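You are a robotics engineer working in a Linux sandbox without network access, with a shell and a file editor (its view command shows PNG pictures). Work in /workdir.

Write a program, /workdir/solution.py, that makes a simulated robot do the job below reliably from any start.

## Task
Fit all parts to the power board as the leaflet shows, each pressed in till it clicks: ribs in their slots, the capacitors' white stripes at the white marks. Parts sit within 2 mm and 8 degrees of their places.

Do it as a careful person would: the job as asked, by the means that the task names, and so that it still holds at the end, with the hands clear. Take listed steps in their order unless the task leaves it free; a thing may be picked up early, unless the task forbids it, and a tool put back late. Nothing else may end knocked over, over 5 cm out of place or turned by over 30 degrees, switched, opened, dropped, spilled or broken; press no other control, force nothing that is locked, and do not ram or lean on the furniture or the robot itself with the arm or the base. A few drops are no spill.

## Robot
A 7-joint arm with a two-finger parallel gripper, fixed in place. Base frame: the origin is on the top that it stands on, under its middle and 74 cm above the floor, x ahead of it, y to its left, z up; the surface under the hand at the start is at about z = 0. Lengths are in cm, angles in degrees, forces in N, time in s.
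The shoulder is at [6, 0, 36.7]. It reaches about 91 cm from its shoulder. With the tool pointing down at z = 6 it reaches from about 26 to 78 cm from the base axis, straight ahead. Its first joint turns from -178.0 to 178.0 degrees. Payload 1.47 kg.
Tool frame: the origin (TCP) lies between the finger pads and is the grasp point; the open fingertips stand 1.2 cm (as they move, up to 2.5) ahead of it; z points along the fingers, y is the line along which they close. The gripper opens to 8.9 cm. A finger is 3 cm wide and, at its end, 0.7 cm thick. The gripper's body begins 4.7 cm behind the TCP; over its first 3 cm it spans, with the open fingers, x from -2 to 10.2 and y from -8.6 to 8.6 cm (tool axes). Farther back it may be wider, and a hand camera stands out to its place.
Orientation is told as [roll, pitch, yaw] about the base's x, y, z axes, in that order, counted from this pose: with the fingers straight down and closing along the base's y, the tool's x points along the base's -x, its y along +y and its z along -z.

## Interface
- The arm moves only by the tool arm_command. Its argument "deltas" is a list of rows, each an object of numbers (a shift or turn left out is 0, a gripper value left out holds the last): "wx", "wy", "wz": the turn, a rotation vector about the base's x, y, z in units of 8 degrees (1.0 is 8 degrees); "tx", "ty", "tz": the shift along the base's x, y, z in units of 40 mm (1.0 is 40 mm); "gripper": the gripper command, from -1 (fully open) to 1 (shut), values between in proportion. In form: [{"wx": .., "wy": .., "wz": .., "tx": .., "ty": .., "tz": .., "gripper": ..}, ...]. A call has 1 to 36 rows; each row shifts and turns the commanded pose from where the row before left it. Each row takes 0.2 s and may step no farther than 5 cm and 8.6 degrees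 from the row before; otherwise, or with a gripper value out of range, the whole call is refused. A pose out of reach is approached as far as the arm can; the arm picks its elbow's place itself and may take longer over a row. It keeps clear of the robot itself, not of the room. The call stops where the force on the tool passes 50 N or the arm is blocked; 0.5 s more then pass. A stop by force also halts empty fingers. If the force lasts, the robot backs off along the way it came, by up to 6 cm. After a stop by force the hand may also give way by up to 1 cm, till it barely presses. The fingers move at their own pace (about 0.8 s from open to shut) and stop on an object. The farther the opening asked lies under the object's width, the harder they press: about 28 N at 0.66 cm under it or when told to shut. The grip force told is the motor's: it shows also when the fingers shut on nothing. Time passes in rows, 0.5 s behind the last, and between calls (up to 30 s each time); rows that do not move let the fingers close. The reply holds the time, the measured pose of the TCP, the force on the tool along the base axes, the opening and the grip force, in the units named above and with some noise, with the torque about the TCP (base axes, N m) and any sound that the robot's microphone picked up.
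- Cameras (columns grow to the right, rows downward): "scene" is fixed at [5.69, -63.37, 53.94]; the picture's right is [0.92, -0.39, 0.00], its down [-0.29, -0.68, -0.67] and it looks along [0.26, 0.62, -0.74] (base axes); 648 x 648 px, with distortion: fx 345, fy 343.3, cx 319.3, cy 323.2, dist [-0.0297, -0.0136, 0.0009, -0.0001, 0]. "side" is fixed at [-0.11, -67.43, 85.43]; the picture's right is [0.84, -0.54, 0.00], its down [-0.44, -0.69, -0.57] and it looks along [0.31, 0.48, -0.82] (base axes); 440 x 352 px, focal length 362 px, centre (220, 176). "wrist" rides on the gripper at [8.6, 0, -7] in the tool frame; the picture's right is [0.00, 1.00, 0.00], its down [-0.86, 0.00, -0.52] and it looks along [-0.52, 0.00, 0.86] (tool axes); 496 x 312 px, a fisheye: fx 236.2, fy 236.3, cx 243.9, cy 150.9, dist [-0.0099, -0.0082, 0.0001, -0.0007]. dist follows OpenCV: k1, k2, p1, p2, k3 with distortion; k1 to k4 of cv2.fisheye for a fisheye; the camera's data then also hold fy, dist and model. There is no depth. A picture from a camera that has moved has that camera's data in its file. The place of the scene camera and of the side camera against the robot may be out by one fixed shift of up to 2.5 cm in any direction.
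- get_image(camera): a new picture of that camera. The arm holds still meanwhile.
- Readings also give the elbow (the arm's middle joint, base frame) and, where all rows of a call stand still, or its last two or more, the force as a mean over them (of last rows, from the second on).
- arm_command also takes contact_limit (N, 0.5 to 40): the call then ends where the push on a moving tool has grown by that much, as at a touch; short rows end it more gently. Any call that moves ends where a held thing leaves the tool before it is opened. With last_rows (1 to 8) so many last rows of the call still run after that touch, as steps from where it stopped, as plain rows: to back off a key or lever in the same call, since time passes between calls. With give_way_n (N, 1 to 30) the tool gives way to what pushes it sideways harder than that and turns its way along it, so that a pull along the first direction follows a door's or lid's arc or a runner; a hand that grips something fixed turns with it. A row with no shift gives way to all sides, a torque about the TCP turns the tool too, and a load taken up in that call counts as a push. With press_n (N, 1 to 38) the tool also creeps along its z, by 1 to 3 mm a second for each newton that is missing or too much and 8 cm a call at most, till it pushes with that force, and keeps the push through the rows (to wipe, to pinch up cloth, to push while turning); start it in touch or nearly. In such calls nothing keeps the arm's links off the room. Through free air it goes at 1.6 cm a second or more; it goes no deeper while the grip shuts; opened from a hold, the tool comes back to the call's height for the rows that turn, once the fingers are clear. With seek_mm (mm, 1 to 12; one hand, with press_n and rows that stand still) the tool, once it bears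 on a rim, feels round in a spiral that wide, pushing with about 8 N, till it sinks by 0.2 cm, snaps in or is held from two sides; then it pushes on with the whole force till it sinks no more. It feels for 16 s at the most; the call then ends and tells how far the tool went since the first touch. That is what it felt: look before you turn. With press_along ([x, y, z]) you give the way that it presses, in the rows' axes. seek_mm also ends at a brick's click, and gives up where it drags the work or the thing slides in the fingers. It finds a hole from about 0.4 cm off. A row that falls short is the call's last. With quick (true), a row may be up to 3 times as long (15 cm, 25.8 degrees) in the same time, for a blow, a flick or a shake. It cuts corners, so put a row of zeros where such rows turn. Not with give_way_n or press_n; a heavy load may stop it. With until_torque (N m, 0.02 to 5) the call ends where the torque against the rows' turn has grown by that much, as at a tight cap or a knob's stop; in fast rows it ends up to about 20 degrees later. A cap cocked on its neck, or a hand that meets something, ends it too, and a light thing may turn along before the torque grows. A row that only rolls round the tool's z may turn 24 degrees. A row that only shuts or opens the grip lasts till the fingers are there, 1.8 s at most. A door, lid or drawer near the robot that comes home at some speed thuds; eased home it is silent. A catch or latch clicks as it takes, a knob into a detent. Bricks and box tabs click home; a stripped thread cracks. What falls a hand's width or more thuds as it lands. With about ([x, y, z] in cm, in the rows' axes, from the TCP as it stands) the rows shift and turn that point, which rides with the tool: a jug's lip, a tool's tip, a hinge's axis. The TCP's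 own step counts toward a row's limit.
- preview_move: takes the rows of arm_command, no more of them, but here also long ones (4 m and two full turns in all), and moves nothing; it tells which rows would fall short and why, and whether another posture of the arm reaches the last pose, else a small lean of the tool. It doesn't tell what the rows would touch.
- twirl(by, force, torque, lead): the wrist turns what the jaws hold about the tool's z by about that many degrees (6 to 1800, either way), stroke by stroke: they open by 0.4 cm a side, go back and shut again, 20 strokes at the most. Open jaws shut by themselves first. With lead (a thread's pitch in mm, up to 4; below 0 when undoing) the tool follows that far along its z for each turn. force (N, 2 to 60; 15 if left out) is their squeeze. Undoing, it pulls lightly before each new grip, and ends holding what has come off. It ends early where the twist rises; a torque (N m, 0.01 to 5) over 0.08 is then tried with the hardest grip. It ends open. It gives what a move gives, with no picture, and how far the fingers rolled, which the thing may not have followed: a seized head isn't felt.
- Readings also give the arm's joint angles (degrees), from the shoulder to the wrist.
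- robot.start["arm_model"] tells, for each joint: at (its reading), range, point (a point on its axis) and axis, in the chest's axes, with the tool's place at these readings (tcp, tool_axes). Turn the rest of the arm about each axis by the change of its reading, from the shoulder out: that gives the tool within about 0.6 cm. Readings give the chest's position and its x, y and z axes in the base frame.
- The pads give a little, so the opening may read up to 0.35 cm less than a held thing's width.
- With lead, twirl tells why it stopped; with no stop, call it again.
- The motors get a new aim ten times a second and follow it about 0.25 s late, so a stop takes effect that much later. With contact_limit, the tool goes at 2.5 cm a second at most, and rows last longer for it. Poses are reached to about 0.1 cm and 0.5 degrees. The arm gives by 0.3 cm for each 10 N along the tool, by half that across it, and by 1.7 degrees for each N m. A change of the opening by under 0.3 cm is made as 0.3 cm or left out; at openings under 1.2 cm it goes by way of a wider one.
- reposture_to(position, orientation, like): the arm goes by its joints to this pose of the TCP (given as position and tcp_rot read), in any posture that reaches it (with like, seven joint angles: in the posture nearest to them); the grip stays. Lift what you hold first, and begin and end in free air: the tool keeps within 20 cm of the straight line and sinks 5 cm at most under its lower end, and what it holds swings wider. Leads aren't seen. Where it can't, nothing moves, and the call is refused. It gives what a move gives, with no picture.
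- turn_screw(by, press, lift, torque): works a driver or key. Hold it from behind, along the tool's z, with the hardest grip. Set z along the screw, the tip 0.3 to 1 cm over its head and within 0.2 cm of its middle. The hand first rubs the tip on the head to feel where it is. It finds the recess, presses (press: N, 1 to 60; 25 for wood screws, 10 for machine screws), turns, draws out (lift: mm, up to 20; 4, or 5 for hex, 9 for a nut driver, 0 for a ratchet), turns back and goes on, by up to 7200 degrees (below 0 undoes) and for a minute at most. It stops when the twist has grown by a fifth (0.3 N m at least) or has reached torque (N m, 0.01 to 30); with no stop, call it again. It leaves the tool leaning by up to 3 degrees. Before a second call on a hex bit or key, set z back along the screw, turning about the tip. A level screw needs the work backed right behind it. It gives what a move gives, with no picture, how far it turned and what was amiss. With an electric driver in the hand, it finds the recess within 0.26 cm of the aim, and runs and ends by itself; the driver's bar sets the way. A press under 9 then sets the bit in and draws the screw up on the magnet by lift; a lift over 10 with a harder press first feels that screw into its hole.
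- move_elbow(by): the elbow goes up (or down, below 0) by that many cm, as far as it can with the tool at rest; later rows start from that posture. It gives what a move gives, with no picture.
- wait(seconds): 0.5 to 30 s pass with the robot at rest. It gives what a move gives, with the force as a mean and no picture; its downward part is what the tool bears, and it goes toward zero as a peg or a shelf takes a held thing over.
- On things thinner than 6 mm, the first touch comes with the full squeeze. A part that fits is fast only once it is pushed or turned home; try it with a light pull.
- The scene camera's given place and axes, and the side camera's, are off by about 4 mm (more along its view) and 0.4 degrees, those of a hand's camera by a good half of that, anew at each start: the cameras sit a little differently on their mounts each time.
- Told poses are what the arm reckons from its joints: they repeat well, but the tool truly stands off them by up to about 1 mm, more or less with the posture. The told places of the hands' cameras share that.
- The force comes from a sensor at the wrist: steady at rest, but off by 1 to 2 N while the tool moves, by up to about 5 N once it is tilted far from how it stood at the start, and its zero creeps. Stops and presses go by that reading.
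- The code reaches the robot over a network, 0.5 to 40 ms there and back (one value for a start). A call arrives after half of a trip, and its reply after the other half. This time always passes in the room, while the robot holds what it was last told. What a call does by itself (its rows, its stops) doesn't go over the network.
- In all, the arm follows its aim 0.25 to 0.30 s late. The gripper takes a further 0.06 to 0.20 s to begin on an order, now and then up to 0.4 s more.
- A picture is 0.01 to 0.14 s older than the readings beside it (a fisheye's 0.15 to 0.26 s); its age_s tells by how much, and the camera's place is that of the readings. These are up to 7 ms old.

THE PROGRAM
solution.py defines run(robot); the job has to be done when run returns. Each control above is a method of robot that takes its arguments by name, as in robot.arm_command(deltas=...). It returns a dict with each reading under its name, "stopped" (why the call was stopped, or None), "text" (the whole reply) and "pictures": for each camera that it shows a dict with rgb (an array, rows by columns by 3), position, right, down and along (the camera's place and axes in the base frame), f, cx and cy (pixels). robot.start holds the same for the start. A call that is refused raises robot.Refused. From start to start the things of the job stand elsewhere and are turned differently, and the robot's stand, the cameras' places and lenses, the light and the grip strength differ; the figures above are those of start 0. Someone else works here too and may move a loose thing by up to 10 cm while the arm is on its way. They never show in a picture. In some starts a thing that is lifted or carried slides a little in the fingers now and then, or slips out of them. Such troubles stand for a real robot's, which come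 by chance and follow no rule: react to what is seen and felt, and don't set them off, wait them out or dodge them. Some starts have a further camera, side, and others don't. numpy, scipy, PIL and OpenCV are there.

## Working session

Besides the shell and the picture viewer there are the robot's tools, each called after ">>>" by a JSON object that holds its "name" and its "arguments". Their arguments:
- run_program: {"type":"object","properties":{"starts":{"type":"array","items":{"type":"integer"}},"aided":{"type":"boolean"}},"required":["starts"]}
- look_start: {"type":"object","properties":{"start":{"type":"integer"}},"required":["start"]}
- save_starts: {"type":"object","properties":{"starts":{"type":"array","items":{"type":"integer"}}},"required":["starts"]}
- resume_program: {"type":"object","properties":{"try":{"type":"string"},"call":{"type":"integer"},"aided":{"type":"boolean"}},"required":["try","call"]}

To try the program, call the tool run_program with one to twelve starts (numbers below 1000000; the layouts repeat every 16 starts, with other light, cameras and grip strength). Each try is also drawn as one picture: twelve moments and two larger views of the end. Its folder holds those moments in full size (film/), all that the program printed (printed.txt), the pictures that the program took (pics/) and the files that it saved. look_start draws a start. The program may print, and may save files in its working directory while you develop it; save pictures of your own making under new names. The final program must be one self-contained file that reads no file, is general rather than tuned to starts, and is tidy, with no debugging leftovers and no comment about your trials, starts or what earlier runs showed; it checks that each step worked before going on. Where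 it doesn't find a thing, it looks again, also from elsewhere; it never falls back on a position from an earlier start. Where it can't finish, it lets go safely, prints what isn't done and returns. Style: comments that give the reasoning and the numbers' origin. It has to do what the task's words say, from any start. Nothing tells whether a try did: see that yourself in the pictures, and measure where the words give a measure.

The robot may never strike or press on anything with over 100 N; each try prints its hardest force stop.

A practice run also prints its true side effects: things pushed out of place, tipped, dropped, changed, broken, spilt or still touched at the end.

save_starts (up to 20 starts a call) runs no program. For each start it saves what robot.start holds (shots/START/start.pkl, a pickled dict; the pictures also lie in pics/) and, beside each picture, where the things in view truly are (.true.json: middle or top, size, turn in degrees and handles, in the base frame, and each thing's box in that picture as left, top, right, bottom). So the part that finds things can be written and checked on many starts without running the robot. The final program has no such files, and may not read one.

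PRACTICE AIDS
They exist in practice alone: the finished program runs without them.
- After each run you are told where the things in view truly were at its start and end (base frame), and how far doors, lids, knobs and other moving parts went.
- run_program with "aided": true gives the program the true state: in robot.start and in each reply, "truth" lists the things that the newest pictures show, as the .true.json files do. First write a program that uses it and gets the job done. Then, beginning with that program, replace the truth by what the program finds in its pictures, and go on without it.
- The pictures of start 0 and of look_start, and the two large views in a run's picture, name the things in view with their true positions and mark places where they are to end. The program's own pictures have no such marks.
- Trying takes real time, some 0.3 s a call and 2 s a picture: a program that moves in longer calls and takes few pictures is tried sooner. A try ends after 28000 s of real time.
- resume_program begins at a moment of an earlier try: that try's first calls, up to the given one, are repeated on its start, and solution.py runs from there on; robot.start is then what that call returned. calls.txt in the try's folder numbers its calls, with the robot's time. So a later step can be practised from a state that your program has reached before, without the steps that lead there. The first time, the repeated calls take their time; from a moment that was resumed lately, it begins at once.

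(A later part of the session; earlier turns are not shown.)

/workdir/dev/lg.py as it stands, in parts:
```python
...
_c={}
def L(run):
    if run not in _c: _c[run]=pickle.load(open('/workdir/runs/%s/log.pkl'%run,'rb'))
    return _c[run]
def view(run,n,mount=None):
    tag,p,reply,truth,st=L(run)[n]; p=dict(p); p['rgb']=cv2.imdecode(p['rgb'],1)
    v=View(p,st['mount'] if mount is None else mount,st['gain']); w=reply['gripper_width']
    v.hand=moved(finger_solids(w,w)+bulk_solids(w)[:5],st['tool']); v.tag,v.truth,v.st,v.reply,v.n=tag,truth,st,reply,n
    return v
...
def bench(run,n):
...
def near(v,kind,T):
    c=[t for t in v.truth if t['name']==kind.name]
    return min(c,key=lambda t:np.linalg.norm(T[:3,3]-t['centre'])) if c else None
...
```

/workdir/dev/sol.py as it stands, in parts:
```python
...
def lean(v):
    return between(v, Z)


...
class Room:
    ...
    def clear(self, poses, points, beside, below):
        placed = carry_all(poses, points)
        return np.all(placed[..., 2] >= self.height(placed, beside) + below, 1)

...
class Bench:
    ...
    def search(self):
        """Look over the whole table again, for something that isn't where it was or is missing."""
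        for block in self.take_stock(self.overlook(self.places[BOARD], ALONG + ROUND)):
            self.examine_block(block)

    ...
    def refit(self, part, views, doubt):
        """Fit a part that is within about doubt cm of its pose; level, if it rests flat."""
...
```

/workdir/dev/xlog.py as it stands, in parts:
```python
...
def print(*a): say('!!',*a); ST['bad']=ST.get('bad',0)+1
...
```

>>> {"name": "run_program", "arguments": {"starts": [35,38,42,45,47,32], "aided": true}}

```text
start 35: the program ran to its end; ended at 3057 s after 1722 calls; force stops 0; side effects: none; picture: runs/023_start35/film.png
truly, at the start (base frame, cm): capacitor middle [30.6, 76.3, 1.5], turned 61.0 degrees; capacitor middle [50.3, 67.6, 1.5], turned -11.0 degrees; capacitor middle [39.7, 62.9, 1.5], turned 93.0 degrees; capacitor middle [19.5, 65.7, 3.4], turned -94.0 degrees; ring choke middle [44.8, 51.5, 0.9], turned -22.0 degrees; relay middle [22.0, 57.6, 3.0], turned 40.0 degrees; relay middle [24.3, 47.6, 1.6], turned 153.0 degrees; control card middle [32.0, 13.7, 3.2], turned -90.0 degrees; driver card middle [32.0, 20.1, 3.2], turned -90.0 degrees; orange fuse middle [27.6, 20.1, 2.6], turned -90.0 degrees; orange fuse middle [23.6, 13.7, 2.6], turned -90.0 degrees; yellow fuse middle [27.6, 13.7, 2.6], turned -90.0 degrees; orange fuse middle [23.6, 20.1, 2.6], turned -90.0 degrees; short terminal block middle [18.3, 29.2, 0.8], turned -63.0 degrees; long terminal block middle [21.3, 37.6, 0.8], turned -114.0 degrees; kitting block middle [21.4, 61.9, 1.3], turned -64.0 degrees
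truly, at the end (base frame, cm): capacitor middle [38.9, 37.6, 4.9], turned -90.0 degrees; capacitor middle [38.9, 41.8, 4.9], turned -89.0 degrees; capacitor middle [38.9, 46.0, 4.9], turned -90.0 degrees; capacitor middle [38.9, 50.2, 4.9], turned -90.0 degrees; ring choke middle [38.9, 32.4, 4.8], turned 90.0 degrees; relay middle [22.0, 57.6, 3.0], turned 40.0 degrees; relay middle [34.0, 49.8, 4.3], turned -90.0 degrees; control card middle [34.0, 39.6, 4.7], turned -90.0 degrees; driver card middle [34.0, 33.0, 4.7], turned -91.0 degrees; orange fuse middle [30.9, 50.2, 4.1], turned 90.0 degrees; orange fuse middle [28.2, 45.4, 4.2], turned -91.0 degrees; yellow fuse middle [30.9, 45.4, 4.1], turned -90.0 degrees; orange fuse middle [28.2, 50.2, 4.2], turned 89.0 degrees; short terminal block middle [29.8, 38.8, 3.9], turned -90.0 degrees; long terminal block middle [29.8, 33.0, 3.9], turned -90.0 degrees; power board leaflet middle [58.2, 41.0, 13.3], turned -90.0 degrees
END fitted 14 troubles 16 sim 3057 real 2463

start 38: the program ran to its end; ended at 1489 s after 903 calls; force stops 0; side effects: none; picture: runs/023_start38/film.png
truly, at the start (base frame, cm): capacitor middle [71.7, -44.4, 1.5], turned 17.0 degrees; capacitor middle [66.1, -50.9, 1.5], turned -19.0 degrees; capacitor middle [53.4, -45.5, 1.5], turned -71.0 degrees; capacitor middle [76.5, -32.4, 1.5], turned -45.0 degrees; ring choke middle [54.4, -22.7, 1.5], turned -147.0 degrees; relay middle [65.9, -21.7, 1.6], turned 12.0 degrees; relay middle [44.5, -20.7, 1.3], turned -83.0 degrees; control card middle [10.8, -30.5, 3.2], turned -153.0 degrees; driver card middle [16.5, -27.7, 3.2], turned -153.0 degrees; orange fuse middle [14.5, -23.7, 2.6], turned -153.0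 degrees; orange fuse middle [7.0, -23.0, 2.6], turned -153.0 degrees; yellow fuse middle [8.8, -26.6, 2.6], turned -153.0 degrees; orange fuse middle [12.7, -20.1, 2.6], turned -153.0 degrees; short terminal block middle [17.1, -31.3, 1.4], turned 79.0 degrees; long terminal block middle [4.2, -56.7, 0.8], turned -5.0 degrees; kitting block middle [59.8, -32.8, 1.3], turned -180.0 degrees
truly, at the end (base frame, cm): capacitor middle [74.8, -50.4, 1.5], turned -99.0 degrees; capacitor middle [36.8, -38.9, 5.0], turned 178.0 degrees; capacitor middle [41.0, -38.9, 4.9], turned -179.0 degrees; capacitor middle [45.2, -38.9, 4.9], turned -179.0 degrees; ring choke middle [27.4, -38.9, 4.8], turned 0.0 degrees; relay middle [40.4, -34.0, 4.4], turned -180.0 degrees; relay middle [44.7, -34.1, 4.4], turned -180.0 degrees; control card middle [34.6, -34.0, 4.8], turned -180.0 degrees; driver card middle [28.0, -34.0, 4.7], turned -180.0 degrees; orange fuse middle [45.2, -30.9, 4.1], turned 0.0 degrees; orange fuse middle [40.4, -28.2, 4.1], turned 0.0 degrees; yellow fuse middle [40.4, -30.9, 4.1], turned 0.0 degrees; orange fuse middle [45.2, -28.2, 4.2], turned -179.0 degrees; short terminal block middle [33.8, -29.8, 3.9], turned 179.0 degrees; long terminal block middle [28.0, -29.8, 3.9], turned -180.0 degrees; power board leaflet middle [37.2, -57.1, 13.3], turned -180.0 degrees
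END fitted 14 troubles 8 sim 1489 real 1171

start 42: the program ran to its end; ended at 1951 s after 1092 calls; force stops 0; side effects: none; picture: runs/023_start42/film.png
truly, at the start (base frame, cm): capacitor middle [81.7, 16.4, 1.5], turned 94.0 degrees; capacitor middle [72.7, 17.6, 1.9], turned -6.0 degrees; capacitor middle [70.7, 13.7, 1.5], turned 19.0 degrees; capacitor middle [79.4, 35.3, 1.5], turned -138.0 degrees; ring choke middle [58.6, 20.7, 1.7], turned 24.0 degrees; relay middle [44.7, 32.4, 1.3], turned 83.0 degrees; relay middle [46.5, 23.3, 1.3], turned -166.0 degrees; control card middle [30.0, -10.8, 3.2], turned -128.0 degrees; driver card middle [33.9, -5.7, 3.2], turned -128.0 degrees; orange fuse middle [30.4, -3.0, 2.6], turned -128.0 degrees; orange fuse middle [23.3, -5.6, 2.6], turned -128.0 degrees; yellow fuse middle [26.5, -8.1, 2.6], turned -128.0 degrees; orange fuse middle [27.2, -0.5, 2.6], turned -128.0 degrees; short terminal block middle [38.1, 19.1, 0.8], turned 29.0 degrees; long terminal block middle [33.3, 6.3, 1.1], turned 122.0 degrees; kitting block middle [65.5, 26.1, 1.3], turned -135.0 degrees
truly, at the end (base frame, cm): capacitor middle [53.5, 5.6, 4.9], turned -134.0 degrees; capacitor middle [59.5, 11.5, 4.9], turned -136.0 degrees; capacitor middle [56.5, 8.6, 4.9], turned -135.0 degrees; capacitor middle [50.5, 2.6, 4.9], turned -136.0 degrees; ring choke middle [46.9, -1.1, 4.8], turned -135.0 degrees; relay middle [52.6, 11.5, 4.3], turned -135.0 degrees; relay middle [55.7, 14.7, 4.3], turned -135.0 degrees; control card middle [48.5, 7.5, 4.7], turned -136.0 degrees; driver card middle [43.8, 2.8, 4.7], turned -135.0 degrees; orange fuse middle [53.8, 17.2, 4.1], turned 45.0 degrees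; orange fuse middle [48.5, 15.7, 4.1], turned -136.0 degrees; yellow fuse middle [50.4, 13.8, 4.2], turned 45.0 degrees; orange fuse middle [51.9, 19.1, 4.1], turned 44.0 degrees; short terminal block middle [45.0, 9.9, 3.9], turned -135.0 degrees; long terminal block middle [40.9, 5.8, 3.9], turned -135.0 degrees; power board leaflet middle [66.6, -8.6, 13.3], turned -135.0 degrees
END fitted 15 troubles 8 sim 1951 real 1539

start 45: the program ran to its end; ended at 1641 s after 1028 calls; force stops 0; side effects: none; picture: runs/023_start45/film.png
truly, at the start (base frame, cm): capacitor middle [61.0, -32.1, 3.4], turned -162.0 degrees; capacitor middle [63.0, -44.3, 1.5], turned -101.0 degrees; capacitor middle [50.8, -39.5, 1.5], turned -132.0 degrees; capacitor middle [61.3, -25.9, 3.4], turned 148.0 degrees; ring choke middle [71.0, -36.3, 0.9], turned -88.0 degrees; relay middle [71.6, -9.0, 1.3], turned 11.0 degrees; relay middle [76.4, -16.0, 1.3], turned 108.0 degrees; control card middle [5.2, -36.4, 3.2], turned -175.0 degrees; driver card middle [11.6, -35.9, 3.2], turned -175.0 degrees; orange fuse middle [11.2, -31.5, 2.6], turned -175.0 degrees; orange fuse middle [4.5, -28.0, 2.6], turned -175.0 degrees; yellow fuse middle [4.8, -32.0, 2.6], turned -175.0 degrees; orange fuse middle [10.8, -27.5, 2.6], turned -175.0 degrees; short terminal block middle [32.0, -14.5, 0.8], turned 42.0 degrees; long terminal block middle [16.1, -7.9, 0.8], turned -103.0 degrees; power board leaflet middle [36.0, -53.2, 13.3], turned 180.0 degrees
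truly, at the end (base frame, cm): capacitor middle [45.2, -33.9, 4.9], turned -179.0 degrees; capacitor middle [32.6, -33.9, 4.9], turned 180.0 degrees; capacitor middle [36.8, -33.9, 4.9], turned 179.0 degrees; capacitor middle [41.0, -33.9, 4.9], turned -178.0 degrees; ring choke middle [27.4, -33.9, 4.8], turned 0.0 degrees; relay middle [44.8, -29.1, 4.3], turned -180.0 degrees; relay middle [40.4, -29.1, 4.3], turned -180.0 degrees; control card middle [34.6, -29.0, 4.7], turned 180.0 degrees; driver card middle [28.0, -29.0, 4.7], turned 180.0 degrees; orange fuse middle [45.2, -25.9, 4.1], turned 0.0 degrees; orange fuse middle [45.2, -23.2, 4.3], turned -180.0 degrees; yellow fuse middle [40.4, -25.9, 4.1], turned -180.0 degrees; orange fuse middle [40.4, -23.2, 4.1], turned 0.0 degrees; short terminal block middle [33.8, -24.8, 3.9], turned 180.0 degrees; long terminal block middle [28.0, -24.8, 3.9], turned -180.0 degrees; power board leaflet middle [36.0, -53.2, 13.3], turned 180.0 degrees
END fitted 15 troubles 1 sim 1641 real 1202

start 47: the program ran to its end; ended at 1388 s after 860 calls; force stops 0; side effects: none; picture: runs/023_start47/film.png
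truly, at the start (base frame, cm): capacitor middle [65.8, -52.0, 1.5], turned 67.0 degrees; capacitor middle [59.8, -39.0, 3.4], turned 125.0 degrees; capacitor middle [51.2, -38.6, 1.5], turned 0.0 degrees; capacitor middle [70.5, -28.7, 1.5], turned 169.0 degrees; ring choke middle [30.7, -20.0, 0.9], turned 38.0 degrees; relay middle [47.1, -10.9, 1.3], turned 22.0 degrees; relay middle [47.8, -21.4, 1.3], turned -127.0 degrees; control card middle [5.7, -38.8, 3.2], turned 171.0 degrees; driver card middle [12.0, -39.8, 3.2], turned 171.0 degrees; orange fuse middle [12.7, -35.4, 2.6], turned 171.0 degrees; orange fuse middle [7.0, -30.5, 2.6], turned 171.0 degrees; yellow fuse middle [6.4, -34.4, 2.6], turned 171.0 degrees; orange fuse middle [13.3, -31.4, 2.6], turned 171.0 degrees; short terminal block middle [15.0, -23.9, 1.5], turned 147.0 degrees; long terminal block middle [23.0, -44.1, 1.1], turned -179.0 degrees; kitting block middle [9.8, -32.9, 1.4], turned 171.0 degrees
truly, at the end (base frame, cm): capacitor middle [32.6, -38.9, 4.9], turned -179.0 degrees; capacitor middle [45.2, -38.9, 4.9], turned 180.0 degrees; capacitor middle [36.8, -38.9, 4.9], turned -180.0 degrees; capacitor middle [41.0, -38.9, 4.9], turned -180.0 degrees; ring choke middle [27.4, -38.9, 4.8], turned 0.0 degrees; relay middle [40.4, -34.0, 4.3], turned -179.0 degrees; relay middle [44.8, -34.0, 4.3], turned 180.0 degrees; control card middle [34.6, -34.0, 4.7], turned -180.0 degrees; driver card middle [28.0, -34.0, 4.7], turned 180.0 degrees; orange fuse middle [45.2, -30.9, 4.2], turned -180.0 degrees; orange fuse middle [40.4, -28.2, 4.1], turned 0.0 degrees; yellow fuse middle [40.4, -30.9, 4.1], turned 180.0 degrees; orange fuse middle [45.2, -28.2, 4.1], turned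 -1.0 degrees; short terminal block middle [33.8, -29.8, 3.9], turned -180.0 degrees; long terminal block middle [28.0, -29.8, 3.9], turned -180.0 degrees; power board leaflet middle [37.0, -56.8, 13.3], turned -180.0 degrees
END fitted 15 troubles 0 sim 1388 real 1057

start 32: the program ran to its end; ended at 1347 s after 861 calls; force stops 0; side effects: none; picture: runs/023_start32/film.png
truly, at the start (base frame, cm): capacitor middle [31.8, 11.7, 1.5], turned 72.0 degrees; capacitor middle [45.6, -7.7, 1.5], turned 94.0 degrees; capacitor middle [39.0, -9.4, 3.4], turned -15.0 degrees; capacitor middle [41.2, 4.7, 1.5], turned 167.0 degrees; ring choke middle [53.8, 0.9, 0.9], turned -88.0 degrees; relay middle [12.4, -24.4, 1.3], turned -110.0 degrees; relay middle [27.9, -13.9, 1.8], turned -102.0 degrees; control card middle [26.6, -59.8, 3.2], turned -120.0 degrees; driver card middle [29.8, -54.3, 3.2], turned -120.0 degrees; orange fuse middle [26.0, -52.0, 2.6], turned -120.0 degrees; orange fuse middle [19.3, -55.6, 2.6], turned -120.0 degrees; yellow fuse middle [22.8, -57.6, 2.6], turned -120.0 degrees; orange fuse middle [22.6, -50.0, 2.6], turned -120.0 degrees; short terminal block middle [44.1, -38.3, 1.1], turned 140.0 degrees; long terminal block middle [16.8, -32.1, 0.8], turned 107.0 degrees; kitting block middle [32.8, -5.2, 1.3], turned -90.0 degrees
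truly, at the end (base frame, cm): capacitor middle [38.9, -28.2, 4.9], turned -90.0 degrees; capacitor middle [38.9, -32.4, 4.9], turned -91.0 degrees; capacitor middle [38.9, -19.8, 4.9], turned -92.0 degrees; capacitor middle [38.9, -24.0, 5.0], turned -90.0 degrees; ring choke middle [38.9, -37.6, 4.8], turned -90.0 degrees; relay middle [34.1, -20.2, 4.3], turned -90.0 degrees; relay middle [34.1, -24.6, 4.3], turned -90.0 degrees; control card middle [34.0, -30.4, 4.7], turned -90.0 degrees; driver card middle [34.0, -37.0, 4.7], turned -90.0 degrees; orange fuse middle [28.2, -19.8, 4.1], turned 90.0 degrees; orange fuse middle [30.9, -19.8, 4.1], turned 91.0 degrees; yellow fuse middle [30.9, -24.6, 4.1], turned -90.0 degrees; orange fuse middle [28.2, -24.6, 4.1], turned -90.0 degrees; short terminal block middle [29.8, -31.2, 3.9], turned -90.0 degrees; long terminal block middle [29.8, -37.0, 3.9], turned -90.0 degrees; power board leaflet middle [58.2, -29.0, 13.3], turned -90.0 degrees
END fitted 15 troubles 0 sim 1347 real 1037
```

```bash
cd /workdir; grep -E '!!|STOP|SHOVE|SURVEY|SOCKET' runs/023_start35/log.txt | cut -c1-170; echo; grep -E '!!|STOP|SHOVE|SURVEY' runs/023_start38/log.txt | cut -c1-170; echo; grep -E '!!|STOP|SHOVE|SURVEY' runs/023_start42/log.txt | cut -c1-170;  echo; grep -E '!!|STOP|SHOVE|SURVEY' runs/023_start45/log.txt | cut -c1-170
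```

```text
  86 SURVEY #15 mount [ 0.18  0.01 -0.11][-0.1 -0.3  0.2] ['[34.02 41.07  0.  ][  0.   -0.1 -90.4]', '[25.54 16.98 -0.  ][  0.    0.  -90.5]', '[21.26 61.96 -0.  ][  0.  
  86 SOCKET 0 capacitor real 126
 156 SOCKET 1 capacitor real 184
 208 !! capacitor: it isn't where it was
 378 SOCKET 2 capacitor real 357
 495 SOCKET 3 capacitor real 439
 515 !! capacitor: the fingers can't get at it
 622 SOCKET 4 ring choke real 532
 665 !! ring choke: the grip is 4.49 wide, not 3.80
 680 SHOVE [45.44 46.91  3.23][ 180.    0. -170.] [43.76 56.46  3.23]
 720 !! ring choke: the fingers can't get at it
 720 SHOVE [45.36 47.51  3.23][ 180.    0. -170.] [43.67 57.06  3.23]
 762 !! ring choke: the fingers can't get at it
 762 SHOVE [45.33 48.08  3.23][ 180.    0. -170.] [43.64 57.63  3.23]
 799 !! ring choke: the fingers can't get at it
 858    STOP stopped in row 6: the held thing left the tool; the commanded pose is now the measured one run/_fill2/fill/take/glide/follow/follow
 858 !! ring choke: stopped in row 6: the held thing left the tool; the commanded pose is now the measured one
 918    STOP stopped in row 4: the held thing left the tool; the commanded pose is now the measured one fill/insert/enter/approach/travel/follow/follow
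 918 !! ring choke: stopped in row 4: the held thing left the tool; the commanded pose is now the measured one
 977    STOP stopped in row 4: the held thing left the tool; the commanded pose is now the measured one fill/set_down/enter/approach/travel/follow/follow
 977 !! ring choke: stopped in row 4: the held thing left the tool; the commanded pose is now the measured one
1114 SOCKET 5 relay real 930
1258 SOCKET 6 relay real 1050
1337 SURVEY #156 mount [ 0.18  0.01 -0.11][-0.1 -0.3  0.2] ['[34.02 41.07  0.  ][  0.   -0.1 -90.4]', '[25.54 16.98 -0.  ][  0.    0.  -90.5]', '[21.26 61.96 -0.  ][  0. 
1480 SURVEY #181 mount [ 0.18  0.01 -0.11][-0.1 -0.3  0.2] ['[34.02 41.07  0.  ][  0.   -0.1 -90.4]', '[25.54 16.98 -0.  ][  0.    0.  -90.5]', '[21.26 61.96 -0.  ][  0. 
1618 !! relay: it's nowhere to be seen
1719 SURVEY #219 mount [ 0.18  0.01 -0.11][-0.1 -0.3  0.2] ['[34.02 41.07  0.  ][  0.   -0.1 -90.4]', '[25.54 16.98 -0.  ][  0.    0.  -90.5]', '[21.26 61.96 -0.  ][  0. 
1863 SURVEY #244 mount [ 0.18  0.01 -0.11][-0.1 -0.3  0.2] ['[34.02 41.07  0.  ][  0.   -0.1 -90.4]', '[25.54 16.98 -0.  ][  0.    0.  -90.5]', '[21.26 61.96 -0.  ][  0. 
1960 !! relay: it's nowhere to be seen
1990 !! No close look: can't get a view
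2033 SURVEY #278 mount [ 0.18  0.01 -0.11][-0.1 -0.3  0.2] ['[34.02 41.07  0.  ][  0.   -0.1 -90.4]', '[25.54 16.98 -0.  ][  0.    0.  -90.5]', '[21.26 61.96 -0.  ][  0. 
2106 !! No close look: can't get a view
2132 SURVEY #300 mount [ 0.18  0.01 -0.11][-0.1 -0.3  0.2] ['[34.02 41.07  0.  ][  0.   -0.1 -90.4]', '[25.54 16.98 -0.  ][  0.    0.  -90.5]', '[21.26 61.96 -0.  ][  0. 
2224 !! relay: it's nowhere to be seen
2324 SURVEY #338 mount [ 0.18  0.01 -0.11][-0.1 -0.3  0.2] ['[34.02 41.07  0.  ][  0.   -0.1 -90.4]', '[25.54 16.98 -0.  ][  0.    0.  -90.5]', '[21.26 61.96 -0.  ][  0. 
2450 SURVEY #363 mount [ 0.18  0.01 -0.11][-0.1 -0.3  0.2] ['[34.02 41.07  0.  ][  0.   -0.1 -90.4]', '[25.54 16.98 -0.  ][  0.    0.  -90.5]', '[21.26 61.96 -0.  ][  0. 
2564 !! relay: it's nowhere to be seen
2564 !! GIVEN UP the relay can't be fitted
2579 SOCKET 7 control card real 2135
2614 SOCKET 8 driver card real 2159
2641 SOCKET 9 yellow fuse real 2178
2681 SOCKET 10 orange fuse real 2205
2751 SOCKET 11 orange fuse real 2256
2804 SOCKET 12 orange fuse real 2291
2838 SOCKET 13 short terminal block real 2312
2958 SOCKET 14 long terminal block real 2391
3057 !! Not fitted: relay

  80 SURVEY #15 mount [-0.16  0.04  0.19][0.  0.3 0.1] ['[ 35.99 -34.17   0.  ][   0.    -0.  -179.9]', '[ 10.74 -23.46  -0.  ][   0.     0.  -153.5]', '[ 59.79 -32.88  -
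 522 !! capacitor: the fingers can't get at it
 535 !! capacitor: the fingers can't get at it
 546 !! capacitor: the fingers can't get at it
 560 !! capacitor: the fingers can't get at it
 560 !! GIVEN UP the capacitor can't be fitted
 608    STOP stopped in row 5: the held thing left the tool; the commanded pose is now the measured one fill/set_down/enter/approach/travel/follow/follow
 608 !! ring choke: stopped in row 5: the held thing left the tool; the commanded pose is now the measured one
 748    STOP the held thing left the tool; the commanded pose is now the measured one fill/insert/enter/approach/travel/<genexpr>/swing
 748 !! relay: the held thing left the tool; the commanded pose is now the measured one
1255    STOP the held thing left the tool; the commanded pose is now the measured one fill/set_down/enter/approach/travel/<genexpr>/swing
1255 !! short terminal block: the held thing left the tool; the commanded pose is now the measured one
1489 !! Not fitted: capacitor

  85 SURVEY #15 mount [ 0.11  0.11 -0.11][-0.1 -0.2  0.3] ['[49.51  8.32  0.01][   0.2   -0.  -135.4]', '[26.76 -4.31 -0.  ][   0.     0.  -128.2]', '[65.43 26.14 -0.  ][
 254 !! capacitor: it has slipped out
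 458    STOP stopped in row 4: the held thing left the tool; the commanded pose is now the measured one fill/set_down/enter/approach/travel/follow/follow
 458 !! capacitor: stopped in row 4: the held thing left the tool; the commanded pose is now the measured one
 581 !! capacitor: it isn't where it was
 619 SURVEY #78 mount [ 0.11  0.11 -0.11][-0.1 -0.2  0.3] ['[49.51  8.32  0.01][   0.2   -0.  -135.4]', '[26.76 -4.31 -0.  ][   0.     0.  -128.2]', '[65.43 26.14 -0.  ][
 709    STOP the held thing left the tool; the commanded pose is now the measured one fill/set_down/enter/approach/travel/<genexpr>/swing
 709 !! capacitor: the held thing left the tool; the commanded pose is now the measured one
 840 SHOVE [55.74 24.11  3.73][180.   0.  40.] [60.37 18.6   3.73]
 869 !! ring choke: the fingers can't get at it
 888    STOP the held thing left the tool; the commanded pose is now the measured one fill/set_down/enter/approach/travel/<genexpr>/swing
 888 !! ring choke: the held thing left the tool; the commanded pose is now the measured one
 949    STOP stopped in row 6: the held thing left the tool; the commanded pose is now the measured one fill/insert/enter/approach/travel/follow/follow
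 949 !! ring choke: stopped in row 6: the held thing left the tool; the commanded pose is now the measured one
1089 !! No view from there: no free way
1146 SURVEY #132 mount [ 0.11  0.11 -0.11][-0.1 -0.2  0.3] ['[49.51  8.32  0.01][   0.2   -0.  -135.4]', '[26.76 -4.31 -0.  ][   0.     0.  -128.2]', '[65.43 26.14 -0.  ]
1951 !! All parts are fitted.

  78 SURVEY #15 mount [-0.13  0.12 -0.23][0.1 0.1 0.4] ['[ 36.05 -29.06  -0.  ][ -0.   -0.1 179.9]', '[  7.87 -29.72  -0.  ][   0.     0.  -175.2]', '[ 57.19 -25.7   -0. 
 746 SURVEY #94 mount [-0.13  0.12 -0.23][0.1 0.1 0.4] ['[ 36.05 -29.06  -0.  ][ -0.   -0.1 179.9]', '[  7.87 -29.72  -0.  ][   0.     0.  -175.2]', '[ 57.19 -25.7   -0. 
 914 SURVEY #120 mount [-0.13  0.12 -0.23][0.1 0.1 0.4] ['[ 36.05 -29.06  -0.  ][ -0.   -0.1 179.9]', '[  7.87 -29.72  -0.  ][   0.     0.  -175.2]', '[ 57.19 -25.7   -0.
 987 !! relay: it's nowhere to be seen
1641 !! All parts are fitted.
```

```bash
cd /workdir; sed -n '/SOCKET 6/,/1618 /p' runs/023_start35/log.txt | cut -c1-200 | grep -v SURVEY; echo; sed -n '/SOCKET 5/,/SOCKET 7/p' runs/023_start45/log.txt | grep -E 'EXAM|TAKE|SOCK|!!' | cut -c1-170; echo;  sed -n '/SOCKET 3/,/SOCKET 4/p' runs/023_start38/log.txt | cut -c1-200; grep -B3 -A8 "orange fuse at" runs/023_start45/log.txt | grep -E "TAKE|bear|snap|press|seek|let go|touch|home"| cut -c1-170; grep FINAL runs/023_start45/log.txt | tail -6
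```

```text
1258 SOCKET 6 relay real 1050
1270 EXAMINE [26. 35.  1.] #135-137  []
1280 EXAMINE [26. 32.  1.] #138-140  []
1292 EXAMINE [28. 62.  3.] #141-143  [('bla', 0.64)]
1311 EXAMINE [48. 45.  4.] #144-146  []
1358 EXAMINE [34. 41.  4.] #156-158  []
1384 EXAMINE [22. 57.  3.] #159-162  [('bla', 0.71), ('bla', 0.39)]
1409 EXAMINE [27. 54.  1.] #163-165  [('bla', 0.62)]
1424 EXAMINE [30. 55.  1.] #166-168  []
1439 EXAMINE [58. 24.  2.] #169-171  [('bla', 0.69), ('bla', 0.58)]
1500 EXAMINE [34. 41.  4.] #181-183  []
1532 EXAMINE [22. 57.  3.] #184-187  [('bla', 0.71), ('bla', 0.38), ('bla', 0.38)]
1562 EXAMINE [26. 54.  1.] #188-190  [('bla', 0.63)]
1598 EXAMINE [56. 20.  4.] #191-194  [('bla', 0.67)]
1618 EXAMINE [26. 48.  1.] #195-197  []

 498 SOCKET 5 relay real 408
 516 EXAMINE [72. -9.  1.] #60-62 relay ERR[0.05 0.   0.02] tilt 90/90 yaw -0 []
 516 TAKE relay at [72. -9.  1.] cost 9.9 w 2.8 mg 0.60 lean 0->0 table[ 46. -10.] lying
 551 EXAMINE [ 46. -10.   1.] #65-67 relay ERR[0.07 0.03 0.03] tilt 90/90 yaw -0 []
 551 TAKE relay at [ 46. -10.   1.] cost 7.8 w 2.8 mg 0.60 lean 45->45 table[ 46. -10.] up
 581 TAKE relay at [ 46. -10.   2.] cost 1.2 w 2.8 mg 0.60 lean 0->0 board FINAL
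 651 SOCKET 6 relay real 508
 660 EXAMINE [ 49. -24.   2.] #73-75  []
 673 EXAMINE [ 49. -36.   1.] #76-78  []
 697 EXAMINE [ -3. -19.   1.] #79-81  [('bla', 0.52)]
 720 EXAMINE [ 50. -28.   1.] #82-84  []
 767 EXAMINE [ 36. -29.   4.] #94-96  []
 803 EXAMINE [ 15. -47.   2.] #97-100  [('bla', 0.57), ('bla', 0.46)]
 853 EXAMINE [ 19. -51.   3.] #101-104  [('bla', 0.58), ('bla', 0.58), ('bla', 0.58), ('bla', 0.58), ('bla', 0.58), ('bla', 0.58), ('bla', 0.58), ('bla', 0.58), ('bla', 0
 871 EXAMINE [ 30. -33.   4.] #105-107  []
 888 EXAMINE [ -3. -19.   1.] #108-110  []
 935 EXAMINE [ 36. -29.   4.] #120-122  []
 947 EXAMINE [ 30. -33.   3.] #123-125  []
 959 EXAMINE [ 23. -31.   1.] #126-128  []
 973 EXAMINE [ 23. -36.   1.] #129-131  []
 987 EXAMINE [ 23. -24.   1.] #132-134  []
 987 !! relay: it's nowhere to be seen
1001 EXAMINE [ 26. -29.   4.] #135-137  []
1029 EXAMINE [ 16. -48.   2.] #138-140  [('bla', 0.58)]
1055 EXAMINE [ 76. -16.   2.] #141-143 relay ERR[0.01 0.04 0.03] tilt 90/90 yaw -1 []
1055 TAKE relay at [ 76. -16.   1.] cost 9.9 w 2.8 mg 0.60 lean 15->15 table[51. -8.] lying
1096 EXAMINE [51. -8.  1.] #146-148 relay ERR[ 0.06 -0.01  0.01] tilt 90/90 yaw 0 []
1096 TAKE relay at [51. -8.  1.] cost 7.4 w 2.8 mg 0.60 lean 45->45 table[51. -8.] up
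1128 TAKE relay at [51. -8.  2.] cost 2.0 w 2.8 mg 0.60 lean 0->0 board FINAL
1161 SOCKET 7 control card real 868

 511 SOCKET 3 capacitor real 449
 522 EXAMINE [ 75. -50.   1.] #65-67 capac ERR[-0.15 -0.11 -0.02] tilt 90/90 yaw -1 []
 522 !! capacitor: the fingers can't get at it
 535 EXAMINE [ 75. -51.   1.] #68-70 capac ERR[-0.13 -0.09 -0.02] tilt 90/90 yaw -1 []
 535 !! capacitor: the fingers can't get at it
 546 EXAMINE [ 75. -50.   1.] #71-73 capac ERR[-0.15 -0.1  -0.03] tilt 90/90 yaw -1 []
 546 !! capacitor: the fingers can't get at it
 560 EXAMINE [ 75. -51.   1.] #74-76 capac ERR[-0.19 -0.08 -0.02] tilt 90/90 yaw -1 []
 560 !! capacitor: the fingers can't get at it
 560 !! GIVEN UP the capacitor can't be fitted
 567 SOCKET 4 ring choke real 517
1248   bear  9@0.64 17@0.57 15@0.14 3@0.14 side N 2 drift 0.08 rot 0.7
1248   let go at [ 40.36 -25.89   4.07] f [2. 1. 3.]
1251 TAKE orange fuse at [ 11. -32.   3.] cost 3.5 w 0.8 mg 0.60 lean 0->0 board FINAL
1279   touch f [-1. -0.  0.] off [-0.12  0.01  1.32] 
1281   press f [-3.  1.  8.] off [-0.13  0.    0.51] 
1287     heard: snap
1288   bear  10@0.66 14@0.59 20@0.50 18@0.11 3@0.11 side N 4 drift 0.04 rot 0.6
1288   let go at [ 45.1  -25.89   4.04] f [2. 0. 2.]
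1292 TAKE orange fuse at [  5. -28.   3.] cost 3.0 w 0.8 mg 0.60 lean 0->0 board FINAL
1321   touch f [ 2. -0. -0.] off [ 0.19 -0.01  0.23] 
1322     heard: snap
1322   press f [-1.  1. 12.] off [ 0.2  -0.01  0.01] 
1324   let go at [ 45.46 -23.23   4.09] f [2. 0. 3.]
1327 TAKE orange fuse at [ 11. -28.   3.] cost 3.1 w 0.8 mg 0.60 lean 0->0 board FINAL
1353   touch f [-1. -0.  0.] off [-0.15  0.02  1.37] 
1354   press f [-3.  1.  8.] off [-0.16  0.03  0.48] 
1360     heard: snap
1361   bear  11@0.64 17@0.52 16@0.13 3@0.13 side N 3 drift 0.07 rot 0.7
1637 FINAL yellow fuse ERR[ 0.06  0.03 -0.01] tilt 0/0 yaw -0
1637 FINAL orange fuse ERR[ 0.06  0.02 -0.02] tilt 0/1 yaw -0
1637 FINAL orange fuse ERR[ 0.07  0.02 -0.22] tilt 0/8 yaw -0
1637 FINAL orange fuse ERR[ 0.07  0.03 -0.01] tilt 0/1 yaw -0
1637 FINAL short terminal block ERR[0.06 0.04 0.  ] tilt 0/0 yaw -0
1637 FINAL long terminal block ERR[0.06 0.05 0.01] tilt 0/0 yaw -0
```

```bash
cd /workdir; sed -n '/^1292 TAKE/,/^1327 TAKE/p' runs/023_start45/log.txt | cut -c1-190; tail -22 runs/023_start45/log.txt | grep -v FINAL | cut -c1-190; echo; grep -E "capacitor at|EXAMINE" runs/023_start38/log.txt | head -22| cut -c1-170; cd dev; cat > t95.py <<'EOF'
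from lg import *
run='023_start38'; Lg=L(run); last=None
for n,e in enumerate(Lg[:70]):
    c=sorted((t['centre'] for t in e[3] if t['name']=='capacitor' and t['centre'][0]>64 and t['centre'][2]<2),key=lambda c:c[1])
    if c and c!=last: print(n,round(e[2]['time_s']),c); last=c
EOF
python3 t95.py
```

```text
1292 TAKE orange fuse at [  5. -28.   3.] cost 3.0 w 0.8 mg 0.60 lean 0->0 board FINAL
1298   hover #161 moved [ 0.02  0.03 -0.  ] ERR[ 0.04 -0.04 -0.05] tilt 0/2 yaw -0
1302   took w 0.80 grip 28
1313   hold #162 sh 0.27 e 0.89 aside 0.11 tip 8 gain 1.00 d [0.07 0.03 8.05] ERR[ 0.21 -0.04 -0.12] tilt 8/0 yaw 0 
1313   socket d [-0.04 -0.03] e 0.51
1314   hold #163 sh 0.30 e 0.86 aside 0.04 tip 0 gain 0.98 d [ 0.03  0.   -0.  ] ERR[ 0.23 -0.02 -0.15] tilt 0/8 yaw -0 
1314   socket d [ 0.   -0.03] e 0.49
1321   touch f [ 2. -0. -0.] off [ 0.19 -0.01  0.23] 
1322     heard: snap
1322   press f [-1.  1. 12.] off [ 0.2  -0.01  0.01] 
1324   let go at [ 45.46 -23.23   4.09] f [2. 0. 3.]
1327 SOCKET 12 orange fuse real 985
1327 TAKE orange fuse at [ 11. -28.   3.] cost 3.1 w 0.8 mg 0.60 lean 0->0 board FINAL
1611   touch f [-0. -0.  1.] off [-0.   -0.01  0.16] 
1613   press f [-1.  1. 13.] off [-0.02 -0.02  0.14] 
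1618     heard: snap
1620   bear  13@0.29 24@0.28 34@0.18 1@0.18 side N 1 drift 0.03 rot 0.7
1620   let go at [ 28.02 -24.71   3.95] f [0. 0. 1.]
1641 !! All parts are fitted.
1641 END fitted 15 troubles 1 sim 1641 real 1202

 109 EXAMINE [ 72. -44.   2.] #15-17  []
 122 EXAMINE [ 76. -32.   2.] #18-20 capac ERR[-0.1  -0.06  0.01] tilt 90/90 yaw 88 []
 122 TAKE capacitor at [ 76. -32.   2.] cost 7.8 w 2.9 mg 0.40 lean 45->45 ring nests up
 168 EXAMINE [ 64. -33.   3.] #23-26 capac ERR[ 0.05 -0.08 -0.03] tilt 12/12 yaw -0 []
 168 TAKE capacitor at [ 64. -33.   3.] cost 1.2 w 2.9 mg 0.60 lean 12->0 board FINAL
 225 EXAMINE [ 66. -51.   2.] #30-32 capac ERR[-0.09 -0.05 -0.04] tilt 90/90 yaw -89 []
 245 EXAMINE [ 53. -46.   1.] #33-35 capac ERR[-0.01 -0.15 -0.02] tilt 90/90 yaw 1 []
 245 TAKE capacitor at [ 53. -46.   1.] cost 11.8 w 2.9 mg 0.25 lean 20->20 table[ 50. -11.] lying
 287 EXAMINE [ 50. -11.   1.] #38-40 capac ERR[ 0.05  0.   -0.03] tilt 90/90 yaw -0 []
 287 TAKE capacitor at [ 50. -11.   1.] cost 7.6 w 2.9 mg 0.60 lean 60->30 ring nests up
 338 EXAMINE [ 56. -39.   3.] #43-46 capac ERR[-0.02 -0.07 -0.01] tilt 0/0 yaw -1 []
 338 TAKE capacitor at [ 56. -39.   3.] cost 1.0 w 2.9 mg 0.60 lean 0->0 board FINAL
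 381 TAKE capacitor at [ 66. -51.   1.] cost 13.3 w 2.9 mg 0.40 lean 25->25 table[ 50. -11.] lying
 418 EXAMINE [ 50. -11.   1.] #52-54 capac ERR[ 0.03 -0.04  0.01] tilt 90/90 yaw -1 []
 418 TAKE capacitor at [ 50. -11.   2.] cost 7.6 w 2.9 mg 0.60 lean 60->30 ring nests up
 471 EXAMINE [ 56. -39.   3.] #57-60 capac ERR[-0.11  0.01  0.01] tilt 0/3 yaw 1 []
 471 TAKE capacitor at [ 55. -39.   3.] cost 0.9 w 2.9 mg 0.60 lean 0->0 board FINAL
 522 EXAMINE [ 75. -50.   1.] #65-67 capac ERR[-0.15 -0.11 -0.02] tilt 90/90 yaw -1 []
 535 EXAMINE [ 75. -51.   1.] #68-70 capac ERR[-0.13 -0.09 -0.02] tilt 90/90 yaw -1 []
 546 EXAMINE [ 75. -50.   1.] #71-73 capac ERR[-0.15 -0.1  -0.03] tilt 90/90 yaw -1 []
 560 EXAMINE [ 75. -51.   1.] #74-76 capac ERR[-0.19 -0.08 -0.02] tilt 90/90 yaw -1 []
 579 EXAMINE [ 54. -23.   1.] #77-79 ring  ERR[-0.   -0.18 -0.  ] tilt 109/109 yaw 0 [('bla', 0.46)]
0 4 [[66.1, -50.9, 1.5], [71.7, -44.4, 1.5], [76.5, -32.4, 1.5]]
16 102 [[66.1, -50.9, 1.5], [74.8, -50.4, 1.5], [76.5, -32.4, 1.5]]
22 143 [[66.1, -50.9, 1.5], [74.8, -50.4, 1.5]]
51 400 [[74.8, -50.4, 1.5]]
```

```bash
cd /workdir; grep -H "  hold #" runs/01[4-7]_*/log.txt runs/023_*/log.txt | python3 -c "
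import sys,re
n=0
for l in sys.stdin:
    n+=1
    m=re.search(r' d \[([^\]]*)\]',l)
    if not m: continue
    d=[float(x) for x in m.group(1).split()]
    t=re.search(r'tilt (\d+)/(\d+)',l)
    if abs(d[2])>2 or t and abs(int(t.group(1))-int(t.group(2)))>5: print(re.sub(r' +',' ',l.strip().replace('runs/','').replace('/log.txt',''))[:150])
print(n)"; sed -n '/SOCKET 4/,/^ 858/p' runs/023_start35/log.txt | cut -c1-170
```

```text
015_start2: 650 hold #82 sh 0.27 e 0.86 aside 0.15 tip 1 gain 0.99 d [-0.01 -0.01 0. ] ERR[0.34 0.47 0.09] tilt 0/7 yaw 1 SLID[0.27 0.16 0.37]
015_start3: 182 hold #24 sh 0.32 e 0.71 aside 0.11 tip 8 gain 1.00 d [0.04 0.05 8.02] ERR[0.05 0.24 0.3 ] tilt 7/9 yaw -3 SLID[ 0.13 -0.07 1.07]
015_start3: 214 hold #26 sh 0.33 e 0.56 aside 0.86 tip 3 gain 0.99 d [0.18 1.06 0. ] ERR[ 0.02 0.14 -0.82] tilt 0/9 yaw -7 SLID[ 0.31 -0.03 1.06]
015_start3: 215 hold #27 sh 0.35 e 0.51 aside 0.25 tip 13 gain 0.91 d [-0.17 -0.06 0. ] ERR[-0.01 -0. -0.74] tilt 0/9 yaw -7 SLID[ 0.3 -0.01 1.07]
015_start8:1279 hold #165 sh 0.44 e 0.58 aside 0.19 tip 4 gain 1.03 d [-0.01 -0.03 0. ] ERR[ 0.11 -0.09 -0.2 ] tilt 0/11 yaw 1
016_start31: 778 hold #98 sh 0.42 e 0.32 aside 0.21 tip 1 gain 1.00 d [-0.1 -0.07 -0. ] ERR[-0.09 -0.11 -0.78] tilt 0/180 yaw 180
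016_start31:1069 hold #136 sh 0.43 e 0.53 aside 0.13 tip 1 gain 1.01 d [-0.05 -0.04 -0. ] ERR[-0.02 -0.18 -0.9 ] tilt 0/179 yaw 0
017_start29:1288 hold #162 sh 0.12 e 0.94 aside 0.19 tip 0 gain 1.00 d [ 0.08 0.07 -0. ] ERR[-0.05 -0.07 -0.9 ] tilt 0/180 yaw 180
023_start32:1158 hold #123 sh 0.24 e 0.69 aside 0.16 tip 8 gain 1.00 d [-0.08 -0.07 7.7 ] ERR[-0.05 0.08 0.09] tilt 98/92 yaw 0
023_start45:1313 hold #162 sh 0.27 e 0.89 aside 0.11 tip 8 gain 1.00 d [0.07 0.03 8.05] ERR[ 0.21 -0.04 -0.12] tilt 8/0 yaw 0
023_start45:1314 hold #163 sh 0.30 e 0.86 aside 0.04 tip 0 gain 0.98 d [ 0.03 0. -0. ] ERR[ 0.23 -0.02 -0.15] tilt 0/8 yaw -0
696
 622 SOCKET 4 ring choke real 532
 635 EXAMINE [44. 51.  2.] #72-74 ring  ERR[ 0.23 -0.6  -0.03] tilt 87/93 yaw -88 []
 635 TAKE ring choke at [45. 51.  1.] cost 11.6 w 3.8 mg 0.40 lean 8->0 table[ 2. 46.] lying
 656   hover #75 moved [ 0. -0. -0.] ERR[ 0.23 -0.6  -0.03] tilt 87/93 yaw -88
 665 !! ring choke: the grip is 4.49 wide, not 3.80
 680 EXAMINE [45. 51.  1.] #76-78 ring  ERR[-0.12  0.04  0.01] tilt 94/93 yaw -1 []
 680 SHOVE [45.44 46.91  3.23][ 180.    0. -170.] [43.76 56.46  3.23]
 708   shoved to [45.33 47.43  9.24]
 720 EXAMINE [43. 59.  2.] #79-81  []
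 720 !! ring choke: the fingers can't get at it
 720 SHOVE [45.36 47.51  3.23][ 180.    0. -170.] [43.67 57.06  3.23]
 749   shoved to [45.26 47.87  9.23]
 762 EXAMINE [43. 59.  2.] #82-84  []
 762 !! ring choke: the fingers can't get at it
 762 SHOVE [45.33 48.08  3.23][ 180.    0. -170.] [43.64 57.63  3.23]
 787   shoved to [44.13 54.94  9.27]
 799 EXAMINE [43. 60.  2.] #85-87 ring  ERR[-0.07  0.1   0.01] tilt 95/93 yaw -1 []
 799 !! ring choke: the fingers can't get at it
 799 TAKE ring choke at [44. 59.  1.] cost 11.3 w 3.8 mg 0.40 lean 20->15 table[ 2. 46.] lying
 811   hover #88 moved [ 0.02 -0.02 -0.  ] ERR[-0.05  0.08  0.01] tilt 95/93 yaw -1
 816   took w 3.80 grip 28
 824   hold #89 sh 0.58 e 0.64 aside 0.11 tip 2 gain 0.98 d [0.01 0.03 0.  ] ERR[-0.09 -0.01 -0.11] tilt 90/89 yaw -0 
 828   touch f [ 0. -0.  1.] off [-0.01  0.04  0.  ] 
 828   let go at [ 1.99 46.04  1.  ] f [ 0. -0.  1.]
 843 EXAMINE [ 2. 46.  1.] #90-92 ring  ERR[-0.07 -0.04 -0.03] tilt 94/93 yaw -1 []
 843 TAKE ring choke at [ 2. 46.  1.] cost 9.8 w 3.4 mg 0.40 lean 49->45 table[12. 46.] up
 852   hover #93 moved [ 0.01  0.01 -0.  ] ERR[-0.06 -0.03 -0.03] tilt 94/93 yaw -1
 856   took w 3.70 grip 27
 858    STOP stopped in row 6: the held thing left the tool; the commanded pose is now the measured one run/_fill2/fill/take/glide/follow/follow
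```

```bash
cd /workdir; grep -H " FINAL .*ERR" runs/01[4-7]_*/log.txt runs/023_*/log.txt | grep -v TAKE | python3 -c "
import sys,re,collections
c=collections.Counter()
for l in sys.stdin:
    t=re.search(r'tilt (\d+)/(\d+) yaw (-?\d+)',l); e=[float(x) for x in re.search(r'ERR\[([^\]]*)\]',l).group(1).split()]
    c[int(t.group(2))]+=1
    if int(t.group(2))>2 or abs(e[2])>.11 or abs(int(t.group(3)))>3: print(re.sub(r' +',' ',l.strip().replace('runs/','').replace('/log.txt',''))[:150])
print(sorted(c.items()))"; cd dev; cat > t96.py <<'EOF'
from lg import *
import lg,sys
for run in sys.argv[1:]:
    Lg=L(run); ns=[n for n,e in enumerate(Lg) if 'inspect' in e[0]]
    if not ns: continue
    b=bench(run,ns[-1]); vs=[view(run,n) for n in ns[-3:]]; o=[]
    for p in b.parts:
        if p.socket:
            f=b.refit(p,vs,.3); t=near(vs[0],p.kind,p.T)
            o.append('%s %.2f/%.0f/%.2f%s'%(p.kind.name[:3],f.T[2,3]-p.T[2,3],lean(f.T[:3,2]),f.share,'(T%d)'%t['tilt'] if t and t['tilt']>2 else ''))
    print(run,' '.join(o),flush=True); lg._c.clear()
EOF
(python3 t96.py 023_start45 023_start47 023_start32 017_start17 016_start16 > /tmp/a.txt 2>&1 & python3 t96.py 023_start42 023_start38 017_start25 017_start28 016_start27 > /tmp/b.txt 2>&1; wait); cat /tmp/a.txt /tmp/b.txt
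```

```text
015_start8:1553 FINAL control card ERR[ 0.07 0.05 -0. ] tilt 0/3 yaw 0
016_start27:1248 FINAL orange fuse ERR[-0.02 0.07 -0.12] tilt 0/1 yaw -0
017_start17:1805 FINAL control card ERR[ 0.09 0.03 -0.11] tilt 0/3 yaw 0
023_start32:1342 FINAL relay ERR[-0.09 -0. -0.01] tilt 0/3 yaw 0
023_start38:1484 FINAL relay ERR[ 0.09 0.04 -0.1 ] tilt 0/6 yaw 0
023_start45:1637 FINAL orange fuse ERR[ 0.07 0.02 -0.22] tilt 0/8 yaw -0
023_start47:1383 FINAL orange fuse ERR[ 0.05 -0.06 -0.13] tilt 0/1 yaw -0
[(0, 105), (1, 135), (2, 26), (3, 3), (6, 1), (8, 1)]
023_start45 cap 0.02/0/0.26 cap 0.02/0/0.30 cap 0.03/0/0.27 cap -0.01/0/0.23 rin 0.01/0/0.24 rel 0.01/0/0.37 rel -0.01/0/0.44 con 0.01/0/0.25 dri -0.02/0/0.22 yel -0.01/0/0.35 ora -0.01/0/0.37 ora 0.07/6/0.31(T8) ora -0.03/0/0.34 sho -0.03/0/0.23 lon -0.05/0/0.18
023_start47 cap 0.02/0/0.25 cap 0.00/0/0.25 cap 0.01/0/0.28 cap -0.03/0/0.26 rin -0.02/0/0.27 rel 0.03/0/0.45 rel 0.01/0/0.52 con -0.01/0/0.20 dri -0.01/0/0.21 yel -0.01/0/0.29 ora 0.04/0/0.33 ora -0.02/0/0.27 ora -0.01/0/0.26 sho -0.01/0/0.17 lon -0.03/0/0.17
023_start32 cap 0.01/0/0.32 cap 0.08/0/0.28 cap -0.02/0/0.25 cap -0.05/0/0.32 rin -0.02/0/0.31 rel 0.04/0/0.43(T3) rel 0.03/0/0.53 con 0.02/0/0.21 dri -0.00/0/0.21 yel -0.01/0/0.26 ora -0.03/0/0.32 ora -0.02/0/0.28 ora -0.04/0/0.26 sho -0.01/0/0.17 lon -0.01/0/0.18
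017_start17 cap 0.02/0/0.22 cap -0.00/0/0.32 cap 0.00/0/0.31 cap 0.01/0/0.30 rin 0.02/0/0.35 rel -0.01/0/0.41 rel 0.03/0/0.42 con 0.05/0/0.26(T3) dri -0.00/0/0.16 yel 0.06/0/0.34 ora 0.00/0/0.38 ora -0.00/0/0.30 ora -0.01/0/0.28 sho 0.00/0/0.19 lon 0.01/0/0.18
016_start16 cap 0.01/0/0.30 cap 0.06/0/0.27 cap 0.01/0/0.28 cap -0.02/0/0.29 rin 0.01/0/0.32 rel 0.05/0/0.39 rel 0.03/0/0.46 con 0.02/0/0.23 dri -0.02/0/0.19 yel 0.01/0/0.32 ora 0.00/0/0.36 ora 0.01/0/0.35 ora 0.00/0/0.38 sho 0.00/0/0.22 lon -0.01/0/0.20
023_start42 cap 0.05/0/0.33 cap 0.04/0/0.30 cap 0.02/0/0.30 cap 0.01/0/0.28 rin -0.01/0/0.30 rel 0.08/0/0.41 rel 0.08/0/0.48 con 0.03/0/0.26 dri 0.02/0/0.24 yel 0.14/0/0.43 ora 0.09/0/0.40 ora 0.01/0/0.35 ora 0.00/0/0.36 sho 0.05/0/0.24 lon 0.03/0/0.26
023_start38 cap 0.01/0/0.28 cap -0.00/0/0.26 cap 0.10/0/0.32 rin 0.01/0/0.30 rel 0.09/5/0.45(T6) rel 0.03/0/0.50 con 0.08/0/0.21 dri -0.02/0/0.21 yel -0.02/0/0.32 ora -0.05/0/0.32 ora -0.00/0/0.27 ora -0.04/0/0.26 sho -0.02/0/0.22 lon -0.03/0/0.19
017_start25 cap 0.05/0/0.37 cap 0.01/0/0.30 cap -0.03/0/0.31 cap -0.02/0/0.29 rin 0.00/0/0.34 rel 0.03/0/0.41 rel 0.02/0/0.34 con 0.01/0/0.18 dri -0.00/0/0.18 yel -0.00/0/0.35 ora -0.01/0/0.32 ora -0.02/0/0.25 ora -0.00/0/0.28 sho -0.02/0/0.21 lon 0.00/0/0.22
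017_start28 cap 0.02/0/0.27 cap 0.02/0/0.28 cap 0.00/0/0.25 cap -0.02/0/0.32 rin 0.01/0/0.38 rel 0.05/0/0.43 rel 0.03/0/0.63 con 0.03/0/0.30 dri 0.03/0/0.25 yel -0.01/0/0.28 ora -0.03/0/0.37 ora -0.03/0/0.31 ora 0.01/0/0.23 sho -0.01/0/0.21 lon -0.00/0/0.24
016_start27 cap 0.03/0/0.31 cap 0.03/0/0.28 cap 0.04/0/0.33 cap 0.02/0/0.26 rin 0.02/0/0.31 rel 0.03/0/0.52 rel 0.05/0/0.54 con 0.05/0/0.22 dri 0.03/0/0.20 yel 0.04/0/0.34 ora 0.09/0/0.39 ora 0.02/0/0.30 ora 0.01/0/0.29 sho 0.02/0/0.20 lon 0.01/0/0.19
```

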